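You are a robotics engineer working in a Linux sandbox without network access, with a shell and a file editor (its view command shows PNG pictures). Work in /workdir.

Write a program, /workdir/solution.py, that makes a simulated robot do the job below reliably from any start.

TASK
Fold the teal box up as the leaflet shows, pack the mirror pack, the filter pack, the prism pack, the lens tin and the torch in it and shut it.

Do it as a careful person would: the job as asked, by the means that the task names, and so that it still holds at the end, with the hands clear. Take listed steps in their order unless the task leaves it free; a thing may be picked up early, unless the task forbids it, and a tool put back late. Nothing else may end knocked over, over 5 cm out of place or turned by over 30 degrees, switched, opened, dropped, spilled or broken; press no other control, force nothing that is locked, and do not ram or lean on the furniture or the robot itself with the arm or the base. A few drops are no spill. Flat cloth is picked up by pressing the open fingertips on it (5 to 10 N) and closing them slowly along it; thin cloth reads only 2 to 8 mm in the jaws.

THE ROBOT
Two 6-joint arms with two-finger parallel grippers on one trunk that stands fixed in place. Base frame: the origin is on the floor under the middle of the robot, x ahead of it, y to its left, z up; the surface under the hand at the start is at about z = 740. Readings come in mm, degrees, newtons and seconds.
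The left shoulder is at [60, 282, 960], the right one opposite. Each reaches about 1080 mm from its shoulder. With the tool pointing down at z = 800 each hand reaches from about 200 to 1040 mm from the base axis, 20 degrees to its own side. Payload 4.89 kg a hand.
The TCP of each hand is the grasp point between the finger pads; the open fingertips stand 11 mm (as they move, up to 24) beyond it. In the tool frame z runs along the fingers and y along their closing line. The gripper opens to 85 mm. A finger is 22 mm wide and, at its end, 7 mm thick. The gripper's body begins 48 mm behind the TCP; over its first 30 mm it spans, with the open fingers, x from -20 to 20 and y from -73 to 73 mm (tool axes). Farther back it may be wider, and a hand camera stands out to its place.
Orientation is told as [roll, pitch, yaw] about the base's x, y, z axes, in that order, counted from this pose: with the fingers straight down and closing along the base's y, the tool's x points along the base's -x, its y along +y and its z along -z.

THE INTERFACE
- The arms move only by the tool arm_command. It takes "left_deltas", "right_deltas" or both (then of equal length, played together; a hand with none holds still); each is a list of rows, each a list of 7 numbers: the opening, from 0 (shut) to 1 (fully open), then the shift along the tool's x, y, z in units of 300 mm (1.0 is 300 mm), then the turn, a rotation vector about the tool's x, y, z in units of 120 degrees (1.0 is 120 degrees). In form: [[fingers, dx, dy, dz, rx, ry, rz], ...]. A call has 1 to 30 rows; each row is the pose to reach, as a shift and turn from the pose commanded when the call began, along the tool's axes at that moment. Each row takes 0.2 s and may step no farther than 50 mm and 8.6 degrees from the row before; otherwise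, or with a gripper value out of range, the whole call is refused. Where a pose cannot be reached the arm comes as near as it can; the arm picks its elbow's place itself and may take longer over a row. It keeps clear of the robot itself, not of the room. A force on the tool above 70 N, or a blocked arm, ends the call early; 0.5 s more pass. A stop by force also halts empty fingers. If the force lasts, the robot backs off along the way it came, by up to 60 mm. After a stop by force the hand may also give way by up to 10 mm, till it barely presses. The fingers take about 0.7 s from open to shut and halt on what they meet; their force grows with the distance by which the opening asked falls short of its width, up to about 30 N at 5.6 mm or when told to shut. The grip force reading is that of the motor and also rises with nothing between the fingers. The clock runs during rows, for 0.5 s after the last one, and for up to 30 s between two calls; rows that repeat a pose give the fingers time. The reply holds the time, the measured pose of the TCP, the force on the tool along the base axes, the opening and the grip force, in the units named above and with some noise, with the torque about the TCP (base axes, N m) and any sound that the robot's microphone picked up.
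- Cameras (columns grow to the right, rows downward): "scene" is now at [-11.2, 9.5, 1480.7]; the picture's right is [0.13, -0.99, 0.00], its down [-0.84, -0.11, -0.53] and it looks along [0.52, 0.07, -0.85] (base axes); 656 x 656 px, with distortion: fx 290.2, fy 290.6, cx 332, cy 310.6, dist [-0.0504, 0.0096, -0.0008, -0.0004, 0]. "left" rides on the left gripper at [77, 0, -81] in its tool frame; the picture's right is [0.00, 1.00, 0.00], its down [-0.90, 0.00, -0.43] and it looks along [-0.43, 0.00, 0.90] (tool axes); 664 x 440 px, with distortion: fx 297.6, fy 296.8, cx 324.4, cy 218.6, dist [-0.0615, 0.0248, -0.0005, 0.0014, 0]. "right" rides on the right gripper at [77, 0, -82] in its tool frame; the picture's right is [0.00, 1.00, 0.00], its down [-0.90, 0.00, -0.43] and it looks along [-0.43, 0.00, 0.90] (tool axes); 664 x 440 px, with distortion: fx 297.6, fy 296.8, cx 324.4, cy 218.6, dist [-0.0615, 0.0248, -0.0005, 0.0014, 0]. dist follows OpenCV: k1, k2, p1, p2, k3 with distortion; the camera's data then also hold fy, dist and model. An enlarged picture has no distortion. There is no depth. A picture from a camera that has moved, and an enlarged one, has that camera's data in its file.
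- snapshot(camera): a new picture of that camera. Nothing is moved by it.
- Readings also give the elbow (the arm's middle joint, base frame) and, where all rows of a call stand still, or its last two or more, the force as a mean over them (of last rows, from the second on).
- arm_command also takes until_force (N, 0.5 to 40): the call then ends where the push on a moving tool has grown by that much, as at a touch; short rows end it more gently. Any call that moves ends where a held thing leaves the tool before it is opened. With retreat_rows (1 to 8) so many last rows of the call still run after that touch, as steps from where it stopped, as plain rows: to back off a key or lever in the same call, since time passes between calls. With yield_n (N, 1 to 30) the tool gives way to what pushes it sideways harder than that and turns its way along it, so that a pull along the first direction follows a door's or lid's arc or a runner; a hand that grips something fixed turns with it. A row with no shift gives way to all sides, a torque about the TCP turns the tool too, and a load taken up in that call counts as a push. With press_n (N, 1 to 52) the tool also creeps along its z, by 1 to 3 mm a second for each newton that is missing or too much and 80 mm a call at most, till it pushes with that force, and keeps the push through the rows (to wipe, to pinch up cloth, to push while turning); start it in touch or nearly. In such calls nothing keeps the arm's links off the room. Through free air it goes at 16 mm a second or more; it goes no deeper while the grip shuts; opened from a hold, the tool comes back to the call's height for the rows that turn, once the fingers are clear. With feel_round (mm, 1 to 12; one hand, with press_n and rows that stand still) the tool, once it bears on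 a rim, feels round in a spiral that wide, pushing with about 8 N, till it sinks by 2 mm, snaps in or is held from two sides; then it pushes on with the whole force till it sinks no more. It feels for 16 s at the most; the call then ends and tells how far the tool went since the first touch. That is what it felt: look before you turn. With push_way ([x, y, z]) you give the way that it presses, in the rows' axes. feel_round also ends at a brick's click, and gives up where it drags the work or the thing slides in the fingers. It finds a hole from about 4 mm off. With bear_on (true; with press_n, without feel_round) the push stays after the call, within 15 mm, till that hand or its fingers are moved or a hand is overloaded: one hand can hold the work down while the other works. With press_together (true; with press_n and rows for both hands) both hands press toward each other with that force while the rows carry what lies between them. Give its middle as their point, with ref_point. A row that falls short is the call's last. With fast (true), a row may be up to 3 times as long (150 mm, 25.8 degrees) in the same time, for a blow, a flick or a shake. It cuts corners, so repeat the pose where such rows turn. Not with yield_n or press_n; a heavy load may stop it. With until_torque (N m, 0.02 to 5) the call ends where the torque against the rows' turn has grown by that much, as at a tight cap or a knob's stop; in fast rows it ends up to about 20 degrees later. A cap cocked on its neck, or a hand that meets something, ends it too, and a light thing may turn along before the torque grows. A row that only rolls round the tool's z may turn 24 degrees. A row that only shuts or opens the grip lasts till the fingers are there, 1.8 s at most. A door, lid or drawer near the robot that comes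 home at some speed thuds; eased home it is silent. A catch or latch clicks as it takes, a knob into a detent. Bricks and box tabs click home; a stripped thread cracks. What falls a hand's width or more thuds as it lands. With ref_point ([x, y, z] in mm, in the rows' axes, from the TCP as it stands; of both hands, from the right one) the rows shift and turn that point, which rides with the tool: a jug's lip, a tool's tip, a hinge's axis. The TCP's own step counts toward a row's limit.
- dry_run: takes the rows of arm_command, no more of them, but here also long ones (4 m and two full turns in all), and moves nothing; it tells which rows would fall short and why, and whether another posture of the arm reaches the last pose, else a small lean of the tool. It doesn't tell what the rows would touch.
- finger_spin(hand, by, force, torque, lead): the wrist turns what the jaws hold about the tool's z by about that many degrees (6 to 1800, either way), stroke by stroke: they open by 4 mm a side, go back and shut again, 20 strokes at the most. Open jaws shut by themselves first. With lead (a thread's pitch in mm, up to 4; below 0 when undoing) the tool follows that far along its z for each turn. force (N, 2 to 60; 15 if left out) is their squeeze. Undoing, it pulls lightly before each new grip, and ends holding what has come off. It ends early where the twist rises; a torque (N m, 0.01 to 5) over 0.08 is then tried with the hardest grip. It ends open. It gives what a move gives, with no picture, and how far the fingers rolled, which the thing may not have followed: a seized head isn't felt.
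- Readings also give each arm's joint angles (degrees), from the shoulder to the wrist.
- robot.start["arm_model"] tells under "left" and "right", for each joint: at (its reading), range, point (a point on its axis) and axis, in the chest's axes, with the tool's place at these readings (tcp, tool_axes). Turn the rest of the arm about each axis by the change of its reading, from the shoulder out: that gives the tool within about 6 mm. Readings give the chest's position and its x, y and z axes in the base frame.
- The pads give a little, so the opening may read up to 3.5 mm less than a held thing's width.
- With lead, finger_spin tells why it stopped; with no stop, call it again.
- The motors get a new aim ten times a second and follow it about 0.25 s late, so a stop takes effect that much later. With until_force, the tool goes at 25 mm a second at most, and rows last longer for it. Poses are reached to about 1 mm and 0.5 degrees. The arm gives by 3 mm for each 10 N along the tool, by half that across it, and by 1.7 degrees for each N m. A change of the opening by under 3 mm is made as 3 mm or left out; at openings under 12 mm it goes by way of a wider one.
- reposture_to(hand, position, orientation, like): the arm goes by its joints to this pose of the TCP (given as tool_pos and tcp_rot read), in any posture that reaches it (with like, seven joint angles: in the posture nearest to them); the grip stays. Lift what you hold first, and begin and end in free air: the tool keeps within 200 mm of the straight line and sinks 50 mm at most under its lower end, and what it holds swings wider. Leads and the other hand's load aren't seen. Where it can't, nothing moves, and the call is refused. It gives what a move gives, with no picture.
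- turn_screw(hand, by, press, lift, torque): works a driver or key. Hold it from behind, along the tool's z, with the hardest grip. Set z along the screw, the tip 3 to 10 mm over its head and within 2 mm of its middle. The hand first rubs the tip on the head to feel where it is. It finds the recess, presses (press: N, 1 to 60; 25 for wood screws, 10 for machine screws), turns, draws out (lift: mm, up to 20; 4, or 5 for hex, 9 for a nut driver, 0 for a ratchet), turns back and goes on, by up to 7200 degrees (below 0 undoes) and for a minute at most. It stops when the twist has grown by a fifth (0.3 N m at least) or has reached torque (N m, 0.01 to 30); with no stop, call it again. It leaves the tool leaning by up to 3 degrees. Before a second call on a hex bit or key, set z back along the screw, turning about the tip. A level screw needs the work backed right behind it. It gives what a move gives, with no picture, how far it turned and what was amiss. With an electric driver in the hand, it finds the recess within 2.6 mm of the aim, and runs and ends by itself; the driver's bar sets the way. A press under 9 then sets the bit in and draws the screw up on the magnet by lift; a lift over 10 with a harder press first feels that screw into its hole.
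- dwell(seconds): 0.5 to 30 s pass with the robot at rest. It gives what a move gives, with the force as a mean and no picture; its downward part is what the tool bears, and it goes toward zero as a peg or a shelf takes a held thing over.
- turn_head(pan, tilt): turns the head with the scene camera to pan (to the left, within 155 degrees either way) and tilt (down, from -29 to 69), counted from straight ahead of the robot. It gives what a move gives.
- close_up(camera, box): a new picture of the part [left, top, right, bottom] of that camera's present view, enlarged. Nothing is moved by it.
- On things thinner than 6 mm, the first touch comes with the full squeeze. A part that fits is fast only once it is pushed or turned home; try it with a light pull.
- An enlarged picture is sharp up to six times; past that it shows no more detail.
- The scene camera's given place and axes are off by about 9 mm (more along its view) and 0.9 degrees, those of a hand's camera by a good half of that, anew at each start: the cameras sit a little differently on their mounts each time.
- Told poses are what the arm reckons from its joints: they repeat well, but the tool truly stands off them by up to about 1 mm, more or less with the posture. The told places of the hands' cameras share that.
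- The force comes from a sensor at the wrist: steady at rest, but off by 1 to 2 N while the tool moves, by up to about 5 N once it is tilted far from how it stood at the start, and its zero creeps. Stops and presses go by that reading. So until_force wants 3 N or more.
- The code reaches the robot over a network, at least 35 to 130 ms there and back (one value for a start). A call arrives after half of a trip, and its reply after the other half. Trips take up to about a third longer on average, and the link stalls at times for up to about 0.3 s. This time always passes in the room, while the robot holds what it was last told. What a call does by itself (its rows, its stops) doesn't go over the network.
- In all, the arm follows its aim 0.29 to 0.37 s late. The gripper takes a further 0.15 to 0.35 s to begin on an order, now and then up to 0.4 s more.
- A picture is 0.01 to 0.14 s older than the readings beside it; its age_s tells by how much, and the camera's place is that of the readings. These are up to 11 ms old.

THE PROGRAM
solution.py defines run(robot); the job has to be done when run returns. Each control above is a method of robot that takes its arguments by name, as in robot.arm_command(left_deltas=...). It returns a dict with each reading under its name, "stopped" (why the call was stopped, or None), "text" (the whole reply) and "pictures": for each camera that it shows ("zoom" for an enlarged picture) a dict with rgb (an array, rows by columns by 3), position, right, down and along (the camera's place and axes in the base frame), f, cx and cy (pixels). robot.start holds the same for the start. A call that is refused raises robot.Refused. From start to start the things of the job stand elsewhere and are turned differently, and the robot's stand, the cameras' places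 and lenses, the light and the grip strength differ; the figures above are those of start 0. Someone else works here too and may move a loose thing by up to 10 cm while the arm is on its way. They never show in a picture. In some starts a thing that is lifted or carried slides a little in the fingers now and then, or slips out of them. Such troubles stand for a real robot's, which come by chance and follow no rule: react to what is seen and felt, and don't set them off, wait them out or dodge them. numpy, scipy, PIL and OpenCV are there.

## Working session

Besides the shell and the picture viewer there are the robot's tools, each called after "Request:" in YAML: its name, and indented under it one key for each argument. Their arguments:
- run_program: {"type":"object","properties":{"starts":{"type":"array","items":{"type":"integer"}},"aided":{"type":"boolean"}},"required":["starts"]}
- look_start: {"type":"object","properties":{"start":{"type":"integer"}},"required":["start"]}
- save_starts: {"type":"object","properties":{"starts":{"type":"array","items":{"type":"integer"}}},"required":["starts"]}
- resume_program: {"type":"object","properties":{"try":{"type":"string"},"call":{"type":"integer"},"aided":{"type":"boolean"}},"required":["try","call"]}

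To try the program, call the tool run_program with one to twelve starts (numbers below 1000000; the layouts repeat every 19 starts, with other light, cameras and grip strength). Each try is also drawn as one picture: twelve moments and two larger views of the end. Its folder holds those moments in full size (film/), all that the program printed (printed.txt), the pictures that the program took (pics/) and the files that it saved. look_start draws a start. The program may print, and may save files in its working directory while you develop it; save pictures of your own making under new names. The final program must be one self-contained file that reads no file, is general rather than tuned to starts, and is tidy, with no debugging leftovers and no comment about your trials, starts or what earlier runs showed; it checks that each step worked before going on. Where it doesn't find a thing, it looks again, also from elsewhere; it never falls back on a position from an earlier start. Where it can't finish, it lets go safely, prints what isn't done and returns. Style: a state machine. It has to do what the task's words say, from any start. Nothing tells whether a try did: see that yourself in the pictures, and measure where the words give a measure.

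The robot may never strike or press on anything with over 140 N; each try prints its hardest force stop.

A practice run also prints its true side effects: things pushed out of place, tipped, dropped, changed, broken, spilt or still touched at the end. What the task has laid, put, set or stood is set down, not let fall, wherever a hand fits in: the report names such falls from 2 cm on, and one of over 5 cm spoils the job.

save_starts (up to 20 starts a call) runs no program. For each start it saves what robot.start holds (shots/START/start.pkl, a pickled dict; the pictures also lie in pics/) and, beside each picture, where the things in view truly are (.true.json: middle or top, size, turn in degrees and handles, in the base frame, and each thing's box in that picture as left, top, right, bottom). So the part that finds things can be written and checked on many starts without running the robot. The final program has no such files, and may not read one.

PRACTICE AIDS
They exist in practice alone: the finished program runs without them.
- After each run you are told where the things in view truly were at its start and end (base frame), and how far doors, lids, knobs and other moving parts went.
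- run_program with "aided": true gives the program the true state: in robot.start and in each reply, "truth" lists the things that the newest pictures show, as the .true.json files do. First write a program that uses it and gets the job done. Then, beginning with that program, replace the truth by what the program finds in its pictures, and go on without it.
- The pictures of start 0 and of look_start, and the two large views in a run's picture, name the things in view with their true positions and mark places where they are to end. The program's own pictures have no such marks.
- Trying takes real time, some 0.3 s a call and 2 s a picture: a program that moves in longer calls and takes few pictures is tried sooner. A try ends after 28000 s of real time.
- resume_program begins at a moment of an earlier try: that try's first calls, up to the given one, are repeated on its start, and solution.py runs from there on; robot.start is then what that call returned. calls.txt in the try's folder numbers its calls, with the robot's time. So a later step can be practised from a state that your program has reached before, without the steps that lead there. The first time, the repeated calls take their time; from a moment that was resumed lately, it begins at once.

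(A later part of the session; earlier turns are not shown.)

```bash
cd /workdir && cat dev/final/20_vision.py dev/final/30_goods.py; cat dev/ed.py dev/build.py dev/hook.py dev/sum.sh
```

```text
# ---------------------------------------------------------------------------- seeing the box

class View:
    """A picture with its camera; mount is the correction (shift, turn) of the camera's told pose."""

    def __init__(self, camera, picture, mount=np.zeros(6)):
        self.camera, self.picture = camera, picture
        self.rgb = np.asarray(picture["rgb"], np.float32)
        red, green, blue = cv2.split(cv2.GaussianBlur(self.rgb, (0, 0), 0.8))
        light = red + green + blue + 15
        self.green = 2 * green - red - blue
        self.teal = (((np.minimum(green, blue) - red) / light > 0.075) & (self.green / light > 0.09)
                     & (blue > 0.72 * green))
        self.wood = (red - blue) / light > 0.11
        self.dark = (light < 190) & ~self.teal
        self.set_mount(mount)

    def set_mount(self, mount):
        told = np.column_stack([self.picture[key] for key in ("right", "down", "along")])
        self.axes = told @ rotation(mount[3:])
        self.position = self.picture["position"] + told @ mount[:3]

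    def project(self, points):
        lens = self.picture
        local = (points - self.position) @ self.axes
        x, y = (np.clip(local[..., k] / np.maximum(local[..., 2], 1.0), -1.8, 1.8) for k in (0, 1))
        k1, k2, p1, p2, k3 = lens.get("dist", np.zeros(5))
        r2 = x * x + y * y
        gain = 1 + r2 * (k1 + r2 * (k2 + r2 * k3))
        x, y = (x * gain + 2 * p1 * x * y + p2 * (r2 + 2 * x * x),
                y * gain + 2 * p2 * x * y + p1 * (r2 + 2 * y * y))
        return np.stack([lens["f"] * x + lens["cx"], lens.get("fy", lens["f"]) * y + lens["cy"]], -1)

    def shows(self, pixels, margin=4):
        size = np.array(self.rgb.shape[1::-1])
        return ((pixels > margin) & (pixels < size - 1 - margin)).all(-1)


def sample(image, pixels):
    """An image's values at pixels of any shape; zero outside it."""
    grid = pixels.reshape(-1, pixels.shape[-2], 2).astype(np.float32)
    values = cv2.remap(np.asarray(image, np.float32), grid, None, cv2.INTER_LINEAR)
    return values.reshape(pixels.shape[:-1] + image.shape[2:])


def search_place(view, box, reach, swing):
    """The place, within a reach and swing of the box's, at which its shape covers most teal and least table."""
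    evidence = cv2.GaussianBlur(view.teal.astype(np.float32) - view.wood, (0, 0), 1.0)
    shape = box.to_box(box.outline_points())
    middles = np.array([shape[EDGE_PANEL == k].mean(0) for k in range(len(PANELS))])[EDGE_PANEL]
    shape = (shape + 0.15 * (middles - shape))[::6]
    step, turn_step = max(reach / 16, 8.0), 6.0
    while step > 1:
        offsets = np.arange(-reach, reach + 0.1, step)
        shifts = box.origin + np.array([(x, y, 0) for x in offsets for y in offsets])
        headings = box["heading"] + np.arange(-swing, swing + 0.1, turn_step)
        scores = np.array([sample(evidence, view.project(shifts[:, None] + shape @ turn(Z, h).T)).mean(1)
                           for h in headings])
        best = np.argwhere(scores >= scores.max() - 0.002)
        i, j = best[len(best) // 2]
        box = box.changed({"x": shifts[j, 0], "y": shifts[j, 1], "heading": wrap(headings[i])})
        reach, swing, step, turn_step = 1.5 * step, 1.5 * turn_step, step / 2, turn_step / 2
    return box, scores.max()


def meets_card(frames, eye, points, own, before):
    """Which rays from the eye through the points meet another panel, up to this far beyond the point."""
    rays = points - eye
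    limit = 1 + before / np.linalg.norm(rays, axis=1)
    met = np.zeros(len(points), bool)
    for index, (panel, axes, shift) in enumerate(zip(PANELS.values(), *frames)):
        start, ways = (eye - shift) @ axes, rays @ axes
        reach = -start[2] / np.where(np.abs(ways[:, 2]) < 1e-6, 1e-6, ways[:, 2])
        met |= (own != index) & (reach > 0) & (reach < limit) & contains(panel.outline, start + ways * reach[:, None])
    return met


# Points of panels and where a view shows them; the normals are a pixel long, and longer in close views.
Edges = namedtuple("Edges", "panel flat pixel normal")


def expected_edges(view, box, hinge="floor"):
    """Where the view should show the teal end, on the panels that hang on a hinge."""
    frames = box.frames()
    chosen = np.array([hangs_on(name, hinge) for name in PANELS])[EDGE_PANEL]
    panel, cut = EDGE_PANEL[chosen], EDGE_CUT[chosen]
    axes = frames[0][panel]
    middle = each_times(axes, EDGE_POINT[chosen]) + frames[1][panel]
    tangent, outward = each_times(axes, EDGE_TANGENT[chosen]), each_times(axes, EDGE_OUTWARD[chosen])
    to_eye = view.position - middle
    facing = (axes[:, :, 2] * to_eye).sum(1) / np.linalg.norm(to_eye, axis=1)
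    face = np.sign(facing)[:, None] * CARD / 2
    point = middle + axes[:, :, 2] * face
    pixel = view.project(point)
    along = view.project(point + tangent) - pixel
    length = np.linalg.norm(along, axis=1)
    normal = along[:, ::-1] * (1, -1) / (length[:, None] + 1e-9)
    rim_in_view = (outward * to_eye).sum(1) > 0
    beyond = point + 2.5 * outward - 2 * axes[:, :, 2] * face * rim_in_view[:, None]
    normal *= np.sign((normal * (view.project(beyond) - pixel)).sum(1))[:, None]
    rim = (normal * (view.project(middle - axes[:, :, 2] * face) - pixel)).sum(1)
    normal *= np.maximum(1, 300 / np.linalg.norm(to_eye, axis=1))[:, None]
    behind_finger = sample(view.dark, pixel[:, None] - normal[:, None] * vec(3, 6)[:, None]).min(1) > 0.5
    keep = (view.shows(pixel) & ~behind_finger & (length > 0.25) & (np.abs(facing) > 0.15)
            & ~meets_card(frames, view.position, point, panel, -0.5)
            & (cut & (rim > 1.0) | ~meets_card(frames, view.position, beyond, panel, 1000.0))
            & (cut | ~rim_in_view))
    return Edges(panel[keep], (EDGE_POINT[chosen] + Z * face)[keep], pixel[keep], normal[keep])


def find_edges(view, edges, reach):
    """For each expected edge, how far along its normal the teal ends, and how clearly (0 to 1)."""
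    if not len(edges.pixel):
        return np.zeros(0), np.zeros(0)
    steps = np.arange(-reach - 2, reach + 2.1, 0.5)
    lines = edges.pixel[:, None] + edges.normal[:, None] * steps[:, None]
    tangent = edges.normal[:, None, ::-1] * (1, -1)
    profile = np.mean([sample(view.green, lines + k * tangent) for k in (-1.5, 0, 1.5)], 0)
    drop = profile[:, :-4] - profile[:, 4:]
    inside = sample(view.teal, lines[:, :-8])
    clarity = np.clip(2.5 * drop[:, 2:-2] / (np.abs(profile[:, :-8]) + 15), 0, None) * inside
    peak = (drop[:, 2:-2] >= drop[:, 1:-3]) & (drop[:, 2:-2] > drop[:, 3:-1])
    offsets = steps[4:-4]
    merit = peak * np.minimum(clarity, 1) * (1 - 0.4 * (offsets / reach) ** 2)
    rows, best = np.arange(len(lines)), merit.argmax(1)
    before, at, after = (drop[rows, best + 2 + k] for k in (-1, 0, 1))
    fine = np.clip(0.25 * (after - before) / np.maximum(2 * at - before - after, 1e-3), -0.25, 0.25)
    return offsets[best] + fine, np.clip((merit[rows, best] - 0.2) / 0.5, 0, 1)


def agreement(views, box, hinge="floor", reach=2.0):
    """How clearly each expected edge of what hangs on a hinge is there."""
    return np.concatenate([find_edges(view, expected_edges(view, box, hinge), reach)[1] for view in views])


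def best_match(views, boxes, hinge="floor", reach=2.0):
    return max(boxes, key=lambda box: (agreement(views, box, hinge, reach) - 0.4).sum())


def fit(views, box, hinges=(), mounts=None, reaches=(16, 10, 6, 4, 2, 2)):
    """Fit the box's place and these creases to the edges in the views; given mounts are fitted too, in place."""
    names = PLACE + list(hinges)
    cameras = sorted({view.camera for view in views}) if mounts is not None else []
    first = np.array([box[name] for name in names] + [0.0] * 6 * len(cameras))
    spread = np.array([100.0] * 3 + [8.0] * len(hinges) + ([6.0] * 3 + [0.6] * 3) * len(cameras))
    values = np.concatenate([first[:len(names)]] + [mounts[camera] for camera in cameras])

    def apply(values):
        for camera, mount in zip(cameras, values[len(names):].reshape(-1, 6)):
            mounts[camera] = mount
        for view in views if cameras else ():
            view.set_mount(mounts[view.camera])
        return box.changed(dict(zip(names, values)))

    def positions(values, found):
        axes, shifts = apply(values).frames()
        pixels = np.vstack([view.project(each_times(axes[edges.panel], edges.flat) + shifts[edges.panel])
                            for view, edges in zip(views, found)])
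        normals = np.vstack([edges.normal for edges in found])
        return (pixels * normals).sum(1) / (normals ** 2).sum(1)

    for reach in reaches:
        found = [expected_edges(view, apply(values)) for view in views]
        offset, clarity = (np.concatenate(part) for part in
                           zip(*(find_edges(view, edges, reach) for view, edges in zip(views, found))))
        now = positions(values, found)
        slopes = np.column_stack([(positions(values + 0.05 * e, found) - now) / 0.05 for e in np.eye(len(values))])
        step = np.zeros(len(values))
        for scale in (reach, reach / 2, reach / 4, reach / 4):
            weight = clarity / (1 + ((offset - slopes @ step) / scale) ** 2)
            step = np.linalg.solve((slopes.T * weight) @ slopes + np.diag(spread ** -2.0),
                                   (slopes.T * weight) @ offset + (first - values) / spread ** 2)
        values = values + step
    return apply(values)


def measure(views, box, expected):
    """The box as the views show it, where these creases were just to be bent to the expected angles."""
    hinges = list(expected)
    box = best_match(views, [fit(views, guess, hinges) for guess in (box.changed(expected), box)])
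    for hinge in hinges:
        if (agreement(views, box, hinge) - 0.6).sum() < 0:
            guess = best_match(views, [box.changed({hinge: angle}) for angle in range(-20, 115, 3)], hinge, 4.0)
            box = best_match(views, [box, fit(views, guess, hinges, reaches=(6, 4, 2))])
    return box


def obstructed(views, points):
    """Which points of the table are in some view, and in none of them bare wood or card."""
    shown, bare = False, False
    for view in views:
        pixels = view.project(points)
        shown |= view.shows(pixels) & (sample(view.dark, pixels) < 0.5)
        bare |= sample(cv2.blur(np.float32(view.wood | view.teal), (5, 5)), pixels) > 0.5
    return shown & ~bare


# ---------------------------------------------------------------------------- seeing the goods

TRAY = TABLE + 4

# A good's size, its colour (hue, spread of hue, least saturation; none for the tin) and its spot in the box.
Good = namedtuple("Good", "length width height colour spot")
GOODS = {
    "mirror pack": Good(55, 40, 18, (218, 17, 0.30), (52, 35)),
    "filter pack": Good(50, 36, 17, (53, 10, 0.35), (-43, 37)),
    "prism pack": Good(56, 26, 22, (135, 22, 0.20), (4, -4)),
    "lens tin": Good(46, 46, 19, None, (55, -33)),
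    "torch": Good(62, 26, 18, (358, 14, 0.30), (-39, -40)),
}

# The middle of the face that a good rests on, the heading of its length and the good as it lies.
Sighting = namedtuple("Sighting", "middle heading good")
WAYS = np.column_stack(cos_sin(np.arange(0, 360, 10)))


def find_good(view, good, near, reach):
    """Where a good is, on the level and within reach of a point; None where the view doesn't show it."""
    on_its_side = good._replace(width=good.height, height=good.width)
    for good in (good, on_its_side) if good.colour else (good,):
        steps = np.arange(-reach - good.length, reach + good.length + 1.0)
        grid = np.stack(np.broadcast_arrays(near[0] + steps, near[1] + steps[:, None], near[2] + good.height), -1)
        picture = cv2.cvtColor(sample(view.rgb, view.project(grid)) / 255, cv2.COLOR_RGB2HSV)
        found = find_pack(picture, good, view.position - grid[0, 0]) if good.colour else find_tin(picture, good)
        if found:
            return Sighting(grid[0, 0] + vec(found[0], found[1], -good.height), found[2], good)
    return None


def resting_point(view, sighting):
    """The point under a good, on the table where there is wood round it and else on the tray."""
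    ring = sighting.middle + np.column_stack([WAYS, np.zeros(len(WAYS))]) * 0.6 * sighting.good.length
    return vec(*sighting.middle[:2], TABLE if sample(view.wood, view.project(ring)).mean() > 0.4 else TRAY)


def find_pack(picture, good, eye):
    """The coloured patch of a top view, if any, whose hull is that of the pack seen from the eye."""
    hue, spread, least = good.colour
    mask = (np.abs(wrap(picture[..., 0] - hue)) < spread) & (picture[..., 1] > least) & (picture[..., 2] > 0.12)
    mask = cv2.morphologyEx(mask.astype(np.uint8), cv2.MORPH_CLOSE, np.ones((3, 3)))
    mask = cv2.morphologyEx(mask, cv2.MORPH_OPEN, np.ones((3, 3)))
    corners = np.array(list(itertools.product((-0.5, 0.5), repeat=2))) * (good.length, good.width)

    def misfit(place, extent):
        top = place[:2] + corners @ turn(Z, place[2])[:2, :2].T
        foot = top + (eye[:2] - top) * good.height / (eye[2] + good.height)
        error = (np.vstack([top, foot]) @ WAYS.T).max(0) - extent
        return error - 0.5 * error.mean()

    fits = []
    for contour in cv2.findContours(mask, cv2.RETR_EXTERNAL, cv2.CHAIN_APPROX_SIMPLE)[0]:
        hull = cv2.convexHull(contour)
        if 0.6 < cv2.contourArea(hull) / (good.length * good.width) < 2.5:
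            extent = (hull[:, 0] @ WAYS.T).max(0)
            fits += [least_squares(misfit, [*hull[:, 0].mean(0), heading], args=(extent,))
                     for heading in (0, 45, 90, 135)]
    best = min(fits, key=lambda result: result.cost, default=None)
    return tuple(best.x) if best and np.sqrt(np.mean(best.fun ** 2)) < 2.5 else None


def rim_match(light, diameter):
    """For each point of a top view, how much of a rim runs round it."""
    slope = np.stack(np.gradient(light)[::-1], -1)
    rim = np.zeros_like(light)
    for x, y in WAYS:
        across = np.abs(slope @ np.float32([x, y])) - 1.5 * np.abs(slope @ np.float32([-y, x]))
        across = np.clip(across / 0.03, -0.3, 1)
        for radius in diameter / 2 - vec(0.5, 1.5, 2.5, 3.5):
            shift = np.float32([[1, 0, -radius * x], [0, 1, -radius * y]])
            rim += cv2.warpAffine(across, shift, light.shape) / (4 * len(WAYS))
    return np.maximum(cv2.GaussianBlur(rim, (0, 0), 0.7), 0)


def label_match(light):
    """For each point of a top view, how well the ink round it agrees with the two lines on the tin's label."""
    ink = cv2.GaussianBlur(cv2.morphologyEx(light, cv2.MORPH_BLACKHAT, np.ones((9, 9))), (0, 0), 1.2)
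    y, x = np.mgrid[-17:18, -17:18]
    disc = np.hypot(x, y) < 17.5
    mean, square = (cv2.filter2D(ink ** power, -1, disc / disc.sum()) for power in (1, 2))
    best = 0
    for c, s in WAYS[:len(WAYS) // 2]:
        lines = (np.abs(x * c + y * s) < 12.5) & (np.abs(np.abs(y * c - x * s) - 4.7) < 3)
        pattern = disc * (lines - lines[disc].mean()) / (lines[disc].std() * disc.sum())
        best = np.maximum(best, cv2.filter2D(ink, -1, pattern))
    return best / np.sqrt(np.abs(square - mean ** 2) + 1e-5)


def find_tin(picture, good):
    """The place in a top view, if any, where a rim runs all round a colourless, labelled lid."""
    light = cv2.GaussianBlur(np.log(picture[..., 2] + 0.05), (0, 0), 0.8)
    plain = cv2.blur(((picture[..., 1] < 0.3) & (picture[..., 2] > 0.15)).astype(np.float32), (29, 29))
    score = rim_match(light, good.width) * label_match(light) * (plain > 0.7)
    row, column = np.unravel_index(score.argmax(), score.shape)
    return (column, row, None) if score.max() > 0.27 else None


def sub(f,a,b,n=1):
    s=open(f).read(); assert s.count(a)>=1,(f,a[:60]); open(f,'w').write(s.replace(a,b,n))
def cut(f,a,b,new):
    s=open(f).read(); i=s.index(a); j=s.index(b,i); open(f,'w').write(s[:i]+new+s[j:])
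HD,MO,V,G,A,P,J=(f'/workdir/dev/final/{n}.py' for n in '00_head 10_model 20_vision 30_goods 40_arms 50_poses 60_job'.split()); H='/workdir/dev/hook.py'
"""build.py final | dev [override] | resume RUN CALL STATE [override]"""
import sys,glob,pickle,numpy as np,py_compile
src=''.join(open(f).read() for f in sorted(glob.glob('/workdir/dev/final/[0-9]*.py')))
if sys.argv[1]!='final':
    R=None
    if sys.argv[1]=='resume':
        D=pickle.load(open(glob.glob(f'/workdir/runs/{sys.argv[2]}')[0]+'/data.pkl','rb')); d=[d for d in D if d['call']==int(sys.argv[3])][0]
        R=dict(call=d['call'],state=sys.argv[4],box={k:float(v) for k,v in {**d['after'],**{k:v for k,v in d['truth'].items() if abs(v-d['after'][k])>3}}.items()},mounts={h:[float(x) for x in m] for h,m in d['mounts'].items()},packed=list(d['packed']))
    src+=open('/workdir/dev/hook.py').read().replace('__OVERRIDE__',str('override' in sys.argv)).replace('__RESUME__',repr(R))
open('/workdir/solution.py','w').write(src); py_compile.compile('/workdir/solution.py',doraise=True); print(len(src.splitlines()),'lines')

# ================= DEV HOOK (not part of the final program) =================
import builtins, pickle, time, traceback
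_LOG=open('log.txt','w')
def print(*a): _LOG.write(' '.join(str(x) for x in a)+'\n'); _LOG.flush()
OVERRIDE=__OVERRIDE__; VERBOSE=True; RESUME=__RESUME__
_KEYS=('t:','left_','right_','chest','head pan','left joints allow','right joints allow')
_REN={'left lid wing':'left wing','right lid wing':'right wing','lid flap':'flap'}
_AB=lambda n:''.join(w[0] for w in n.split()) if ' ' in n else n
_fm=lambda v:','.join(f'{x:.1f}' for x in v)
class _Spy:
    def __init__(s,r): s._r=r; s.start=r.start; s.Refused=r.Refused; s.n=RESUME['call'] if RESUME else 0; s.T={}; s.things={}; s.job=None; s.t=0; s.take(r.start)
    def take(s,r):
        s.t=r.get('t',s.t); s.fresh={}
        for t in r.get('truth') or []:
            n=t['name']; s.things[n]=t
            if n=='teal box': s.T.update(x=t['centre'][0],y=t['centre'][1],heading=wrap(t['yaw']+90))
            elif 'now' in t: k=_REN.get(n[9:],n[9:]); s.T[k]=s.fresh[k]=t['now']
    def __getattr__(s,name):
        def call(**kw):
            r=getattr(s._r,name)(**kw); s.n+=1; s.take(r)
            for p in r.get('pictures',{}).values(): p['n']=s.n
            x=' / '.join(l for l in r['text'].split('\n') if l.strip() and not l.startswith(_KEYS))
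            if name in('arm_command','dwell') and s.job and s.job.box:
                b=s.job.box; o=f'    #{s.n} {s.t:.0f}s'
                for h in HANDS:
                    F=vec(*r[h+'_wrist_force'])
                    if h+'_deltas' in kw or np.linalg.norm(F)>3:
                        R=Rotation.from_euler('xyz',r[h+'_tcp_rot'],degrees=True).as_matrix()@DOWN
                        o+=f" {h[0].upper() if h+'_deltas' in kw else h[0]} {_fm(b.to_box(r[h+'_tool_pos']+TIP*R[:,2]))} F {_fm(F@b.axes)} g{r[h+'_opening']:.0f}/{r[h+'_finger_force']:.0f} |"
                o+=' '+' '.join(f'{_AB(k)}={s.fresh[k]:.0f}' for k in s.job.expected if k in s.fresh)
                o+=f" @{s.T.get('x',0):.0f},{s.T.get('y',0):.0f}"
                print(o+(' !! '+x[:130] if x else ''))
            elif name=='dry_run': print(f'    #{s.n} dry_run',x[:300])
            return r
        return call
_DATA=[]
def _pack(views): return [(v.camera,{k:x for k,x in v.picture.items() if k!='rgb'}) for v in views]
def _truth(job): return Box({**job.box,**job.robot.T})
def _diff(job,keys):
    T=job.robot.T
    return ' '.join(f"{_AB(k)}={job.box[k]:.1f}"+(f"({job.box[k]-T[k]:+.1f})" if k in T else '') for k in keys)
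_seen=[]
_view=Job.view
def view(job,camera):
    v=_view(job,camera); _seen.append(v); return v
Job.view=view
def _record(job,kind,before,expected):
    _DATA.append(dict(kind=kind,before=dict(before or {}),expected=expected,after=dict(job.box or {}),truth=dict(job.robot.T),things=dict(job.robot.things),views=_pack(_seen),mounts=dict(job.mounts),call=job.robot.n,
        packed=set(job.packed),poses={h:tuple(p) for h,p in job.arms.pose.items()}))
    pickle.dump(_DATA,open('data.pkl','wb'))
def _wrap(name):
    f=getattr(Job,name)
    def g(job,*a):
        before,expected=job.box,dict(job.expected); _seen.clear(); t0=time.process_time()
        try: return f(job,*a)
        except Trouble as e:
            if not (OVERRIDE and job.robot.T and name in('inspect','confirm')): raise
            print('  OVERRIDDEN',e); job.box=_truth(job) if name=='inspect' else job.box; job.expected={} if name=='inspect' else job.expected
        finally:
            _record(job,name,before,expected)
            if job.box:
                T=job.robot.T; off=[k for k in job.box if k in T and abs(job.box[k]-T[k])>(2 if k in PLACE else 6 if k in('front wall','wall top','inner wall') or 'ear' in k else 4)]
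                keys=PLACE+[k for k in HINGES if k in expected and name=='inspect' or k in off and name=='inspect']
                print(f'  {name.upper()} #{job.robot.n} {job.robot.t:.0f}s cpu{time.process_time()-t0:.1f}',_diff(job,keys),'agree',_fm([100*agreement([v],job.box).mean() for v in _seen if v.camera!='scene']),
                      'OFF '+','.join(map(_AB,off)) if off and name=='inspect' else '',sorted(k[:4] for k in job.packed) if job.packed and name=='inspect' else '',list(job.astray) or '')
                if name=='find_blank': print('  mounts',{h:_fm(m) for h,m in job.mounts.items()})
                if OVERRIDE and name=='inspect': job.box=job.box.changed({k:T[k] for k in off})
    g.__name__=name; setattr(Job,name,g)
for _n in ('inspect','confirm','find_blank'): _wrap(_n)
RULES[State.FIND_BLANK]=RULES[State.FIND_BLANK]._replace(action=Job.find_blank)
_find_good=find_good; _JOB=[]
def find_good(view,good,near,reach):
    r=_find_good(view,good,near,reach); n=[k for k in GOODS if GOODS[k].spot==good.spot][0]; t=_JOB[0].robot.things.get(n) if _JOB else None
    if reach!=75 or r and np.abs(r.middle-near).max()<80: print(('    # ' if reach==75 else '')+f"  GOOD {n} pic{view.picture.get('n')} reach {reach}:",r and (_fm(r.middle),r.heading and round(float(r.heading),1),'' if r.good==GOODS[n] else 'SIDE'),'truth',t and (t['centre'],t['yaw']))
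    return r
_attempt=attempt
def attempt(job,action,*a):
    if action.__name__!='inspect': print(f'== {action.__name__} {a or ""} #{job.robot.n} {job.robot.t:.0f}s')
    return _attempt(job,action,*a)
_init=Job.__init__
def init(job,robot):
    _init(job,robot); robot.job=job; _JOB.append(job)
    if RESUME:
        job.box=Box(RESUME['box']); job.mounts={h:np.array(m) for h,m in RESUME['mounts'].items()}; job.packed=set(RESUME['packed'])
        job.table_views=[job.view('left')]
        for st in list(State)[:[s.name for s in State].index(RESUME['state'])]: RULES[st]=RULES[st]._replace(is_done=lambda job:True)
Job.__init__=init
_run=run
def run(robot):
    try: _run(_Spy(robot))
    except Exception: print(traceback.format_exc())
    L=open('log.txt').read().splitlines()
    builtins.print(' '.join(l.split()[1] for l in L if l.startswith('== '))[:0],L[-1][:200])
#!/bin/bash
# sum.sh RUNNO : troubles and sequence of each start
for d in /workdir/runs/$1_start*; do echo "--- $(basename $d)"; f=$d/log.txt
grep "^== " $f | awk '{print $2}' | uniq -c | awk '{printf "%s%s ", $2, ($1>1?"x"$1:"")}'; echo
grep -nE "^[a-zA-Z_]+: |OFF|Trace|Error|left the tool|thud|SIDE" $f | grep -vE "OFF (lfe|rfe|lbe|rbe|,)+ " | sed -e 's/cpu[0-9.]* //' | cut -c1-${2:-170} | head -${3:-12}; tail -1 $f | cut -c1-100; done
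```

```bash
cd /workdir && ls runs | tail -30; grep -n "" runs/046_start40/log.txt | sed -n '/tuck_flap/,$p' | head -60 | cut -c1-220
```

```text
043_start18
043_start2
043_start5
044_start1
044_start11
044_start16
044_start2
044_start3
044_start5
045_start19
045_start23
045_start25
045_start26
045_start27
045_start28
045_start31
045_start32
045_start33
045_start34
045_start36
046_start39
046_start40
046_start41
046_start43
046_start44
046_start48
046_start49
046_start52
046_start54
046_start56
509:== tuck_flap  #487 1119s
510:    #488 1122s L 125.9,-8.3,99.0 F 0.2,1.1,-1.2 g85/0 | bw=86 lid=58 flap=72 @442,295
511:    #489 1123s L 121.4,-8.6,25.3 F 1.2,1.1,-1.2 g85/0 | bw=86 lid=58 @442,295
512:    #490 1125s L 103.5,-9.2,24.9 F 1.8,1.6,-1.4 g85/0 | bw=86 lid=58 flap=72 @442,295
513:    #491 1127s l 103.5,-9.0,24.8 F 2.0,1.7,-1.8 g85/0 | R -37.7,-54.5,189.5 F 0.1,-1.1,0.4 g48/0 | bw=86 lid=58 flap=72 @442,295
514:    #492 1129s R -41.2,-28.9,152.7 F -0.0,-1.0,0.3 g48/0 | bw=86 lid=58 flap=72 @442,295
515:    #493 1132s R -62.2,-28.8,101.7 F 0.4,-1.2,1.3 g48/0 | bw=89 lid=69 flap=74 @442,295
516:    #494 1133s R -56.1,-28.5,98.3 F -1.1,-1.1,1.2 g48/0 | bw=88 lid=71 flap=82 @444,295
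517:    #495 1134s l 103.7,-9.2,24.8 F 2.8,2.2,-1.1 g85/0 | R -51.2,-28.4,96.7 F -1.9,-0.6,1.1 g49/1 | bw=87 lid=72 flap=86 @446,295
518:    #496 1136s R -55.9,-28.5,81.6 F 0.2,-0.5,1.0 g49/0 | bw=88 flap=87 @446,295
519:    #497 1138s R -57.3,-28.7,74.6 F 0.9,-0.8,7.6 g49/4 | bw=89 flap=88 @447,295
520:    #498 1139s R -57.1,-28.5,73.1 F 0.2,-2.2,16.7 g50/7 | bw=89 flap=90 @447,295
521:    #499 1141s R -62.9,-28.2,73.4 F 7.0,-0.3,12.6 g49/7 | bw=90 flap=91 @443,295
522:    #500 1142s l 103.5,-9.2,24.8 F 1.6,2.2,-1.5 g85/0 | R -82.0,-54.1,98.3 F 0.5,-1.0,0.0 g38/0 | bw=90 flap=72 @436,289 !! stopped in row 3 (right hand): the held thing left the tool; the commanded pose is now the m
523:    #501 1143s l 103.5,-9.2,24.8 F 2.0,1.9,-1.5 g85/0 | R -80.7,-54.5,98.8 F -0.2,-0.9,-0.1 g48/0 | bw=89 flap=72 @436,289
524:    #502 1145s R -80.7,-54.2,110.1 F 0.5,-0.7,-0.6 g48/0 | bw=89 lid=75 flap=72 @436,289
525:    #503 1147s R -65.1,0.0,99.0 F -0.1,-0.8,-0.1 g0/31 | bw=89 lid=75 flap=72 @436,289
526:    #504 1150s l 103.4,-9.2,24.9 F 1.8,2.2,-1.2 g85/0 | R -64.1,0.1,58.4 F 0.2,-1.3,7.6 g0/29 | bw=89 lid=90 flap=11 @436,289
527:    #505 1152s l 103.4,-9.3,24.9 F 1.7,2.2,-1.4 g85/0 | r -64.4,0.2,57.8 F -0.1,-1.5,6.8 g0/29 | bw=89 lid=90 flap=7 @436,289
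528:    #506 1154s R -64.9,-0.0,110.6 F -0.6,-0.5,-0.7 g0/31 | bw=88 lid=89 flap=30 @436,289
529:    #507 1155s L 116.5,-10.4,28.2 F 0.4,1.1,-1.2 g85/0 | bw=88 lid=89 flap=30 @436,289
530:    #508 1157s R -65.0,-0.2,130.1 F -0.6,-0.6,-0.4 g0/32 | bw=88 lid=89 flap=30 @436,289
531:    #509 1160s R -9.4,-355.3,190.4 F -0.0,-0.1,0.4 g85/0 | bw=88 lid=89 @436,289
532:    #510 1162s L 115.7,-9.9,240.3 F 1.0,1.5,-1.6 g85/0 | bw=88 lid=89 @436,289
533:    #511 1166s L 0.1,24.1,239.9 F 1.3,1.4,-0.8 g85/0 | bw=88 lid=89 flap=30 @436,289
534:    #513 1170s L 22.0,0.2,239.9 F 0.2,0.9,-0.4 g85/0 | bw=88 lid=89 flap=30 @436,289
535:  INSPECT #514 1170s cpu0.2 x=436.0(+0.0) y=289.6(+0.6) heading=2.2(+0.2) bw=87.7(-0.4) lid=88.0(-1.0) flap=34.4(+4.8) agree 86.9,85.3 OFF flap ['filt', 'lens', 'mirr', 'pris', 'torc'] 
536:== tuck_flap  #514 1170s
537:    #515 1172s L 124.4,-10.1,98.0 F 0.1,1.2,-1.0 g85/0 | bw=88 lid=89 @436,289
538:    #516 1173s L 119.0,-10.1,23.9 F 0.7,0.8,-0.8 g85/0 | bw=88 lid=89 @436,289
539:    #517 1175s L 98.8,-10.7,23.8 F 0.9,1.8,-1.6 g85/0 | bw=88 lid=89 @436,289
540:    #518 1178s R -65.1,0.1,98.9 F 0.1,-1.1,0.0 g0/32 | bw=88 lid=89 flap=30 @436,289
541:    #519 1181s R -64.7,0.0,57.2 F -0.1,-1.5,5.8 g0/29 | bw=87 lid=92 flap=2 @436,289
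542:    #520 1184s r -64.8,0.1,56.9 F -0.1,-1.5,5.6 g0/29 | bw=87 lid=92 flap=0 @436,289
543:    #521 1185s R -65.0,-0.1,110.2 F 0.2,-0.9,-0.8 g0/32 | bw=87 lid=90 flap=22 @436,289
544:    #522 1187s L 116.3,-10.2,28.1 F 0.2,1.9,-1.6 g85/0 | bw=87 lid=89 flap=22 @436,289
545:    #523 1189s R -64.8,-0.2,130.1 F 0.3,-0.4,-0.4 g0/32 | bw=87 lid=89 flap=22 @436,289
546:    #524 1191s R -9.1,-350.3,190.4 F 0.0,0.0,0.4 g85/0 | bw=87 lid=89 @436,289
547:    #525 1194s L 115.7,-10.0,240.0 F 1.1,1.3,-1.5 g85/0 | bw=87 lid=89 @436,289
548:    #526 1197s L 0.5,24.4,239.9 F 0.6,0.8,-0.8 g85/0 | lid=89 flap=22 @436,289
549:    #528 1201s L 21.5,0.2,239.9 F -0.8,0.9,-0.4 g85/0 | bw=87 lid=89 flap=22 @436,289
550:  INSPECT #529 1201s cpu0.2 x=436.1(+0.1) y=289.5(+0.5) heading=2.0(-0.0) bw=86.7(-0.4) lid=88.6(-0.5) flap=25.6(+3.3) agree 85.1,93.9  ['filt', 'lens', 'mirr', 'pris', 'torc'] 
551:== tuck_flap  #529 1201s
552:    #530 1203s L 124.2,-10.1,97.9 F 1.0,1.4,-0.6 g85/0 | bw=87 lid=89 @436,289
553:    #531 1204s L 118.6,-10.1,23.9 F 1.3,1.5,-1.3 g85/0 | bw=87 lid=89 @436,289
554:    #532 1206s L 100.4,-10.3,23.9 F 1.3,1.3,-0.7 g85/0 | bw=87 lid=89 @436,289
555:    #533 1209s R -65.4,0.0,99.2 F 0.2,-0.6,0.1 g0/32 | bw=87 lid=89 flap=22 @436,289
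556:    #534 1212s R -65.5,-0.0,56.9 F -1.2,-1.5,5.9 g0/29 | bw=87 lid=92 flap=1 @436,289
557:    #535 1215s r -65.5,-0.0,56.8 F -1.1,-1.1,5.9 g0/29 | bw=87 lid=92 flap=0 @436,289
558:    #536 1217s R -65.3,0.0,110.6 F 0.3,-0.6,-0.6 g0/32 | bw=87 lid=90 flap=20 @436,289
559:    #537 1218s L 116.5,-10.3,28.4 F 0.5,1.9,-1.3 g85/0 | bw=87 lid=90 flap=20 @436,289
560:    #538 1220s R -65.5,-0.3,130.2 F -0.1,-0.6,-0.4 g0/31 | bw=87 lid=90 flap=20 @436,289
561:    #539 1223s R -8.4,-349.9,190.7 F -0.6,0.0,0.2 g85/0 | bw=87 lid=90 @436,289
562:    #540 1225s L 116.0,-10.1,240.2 F 2.0,1.2,-0.5 g85/0 | bw=87 lid=90 @436,289
563:    #541 1228s L 0.3,24.7,240.4 F 0.4,1.0,-0.8 g85/0 | lid=90 flap=20 @436,289
564:    #543 1232s L 22.4,-0.1,240.7 F 0.2,0.9,-0.5 g85/0 | bw=87 lid=90 flap=20 @436,289
565:  INSPECT #544 1232s cpu0.2 x=435.9(-0.1) y=289.8(+0.8) heading=2.1(+0.1) bw=86.7(-0.4) lid=90.0(-0.2) flap=22.7(+2.6) agree 85.2,86.6  ['filt', 'lens', 'mirr', 'pris', 'torc'] 
566:== tuck_flap  #544 1232s
567:    #545 1235s L 124.4,-10.5,97.9 F 1.2,1.6,-1.1 g85/0 | bw=87 lid=90 @436,289
568:    #546 1236s L 119.1,-9.9,23.9 F 1.3,1.5,-0.5 g85/0 | bw=87 lid=90 @436,289
```

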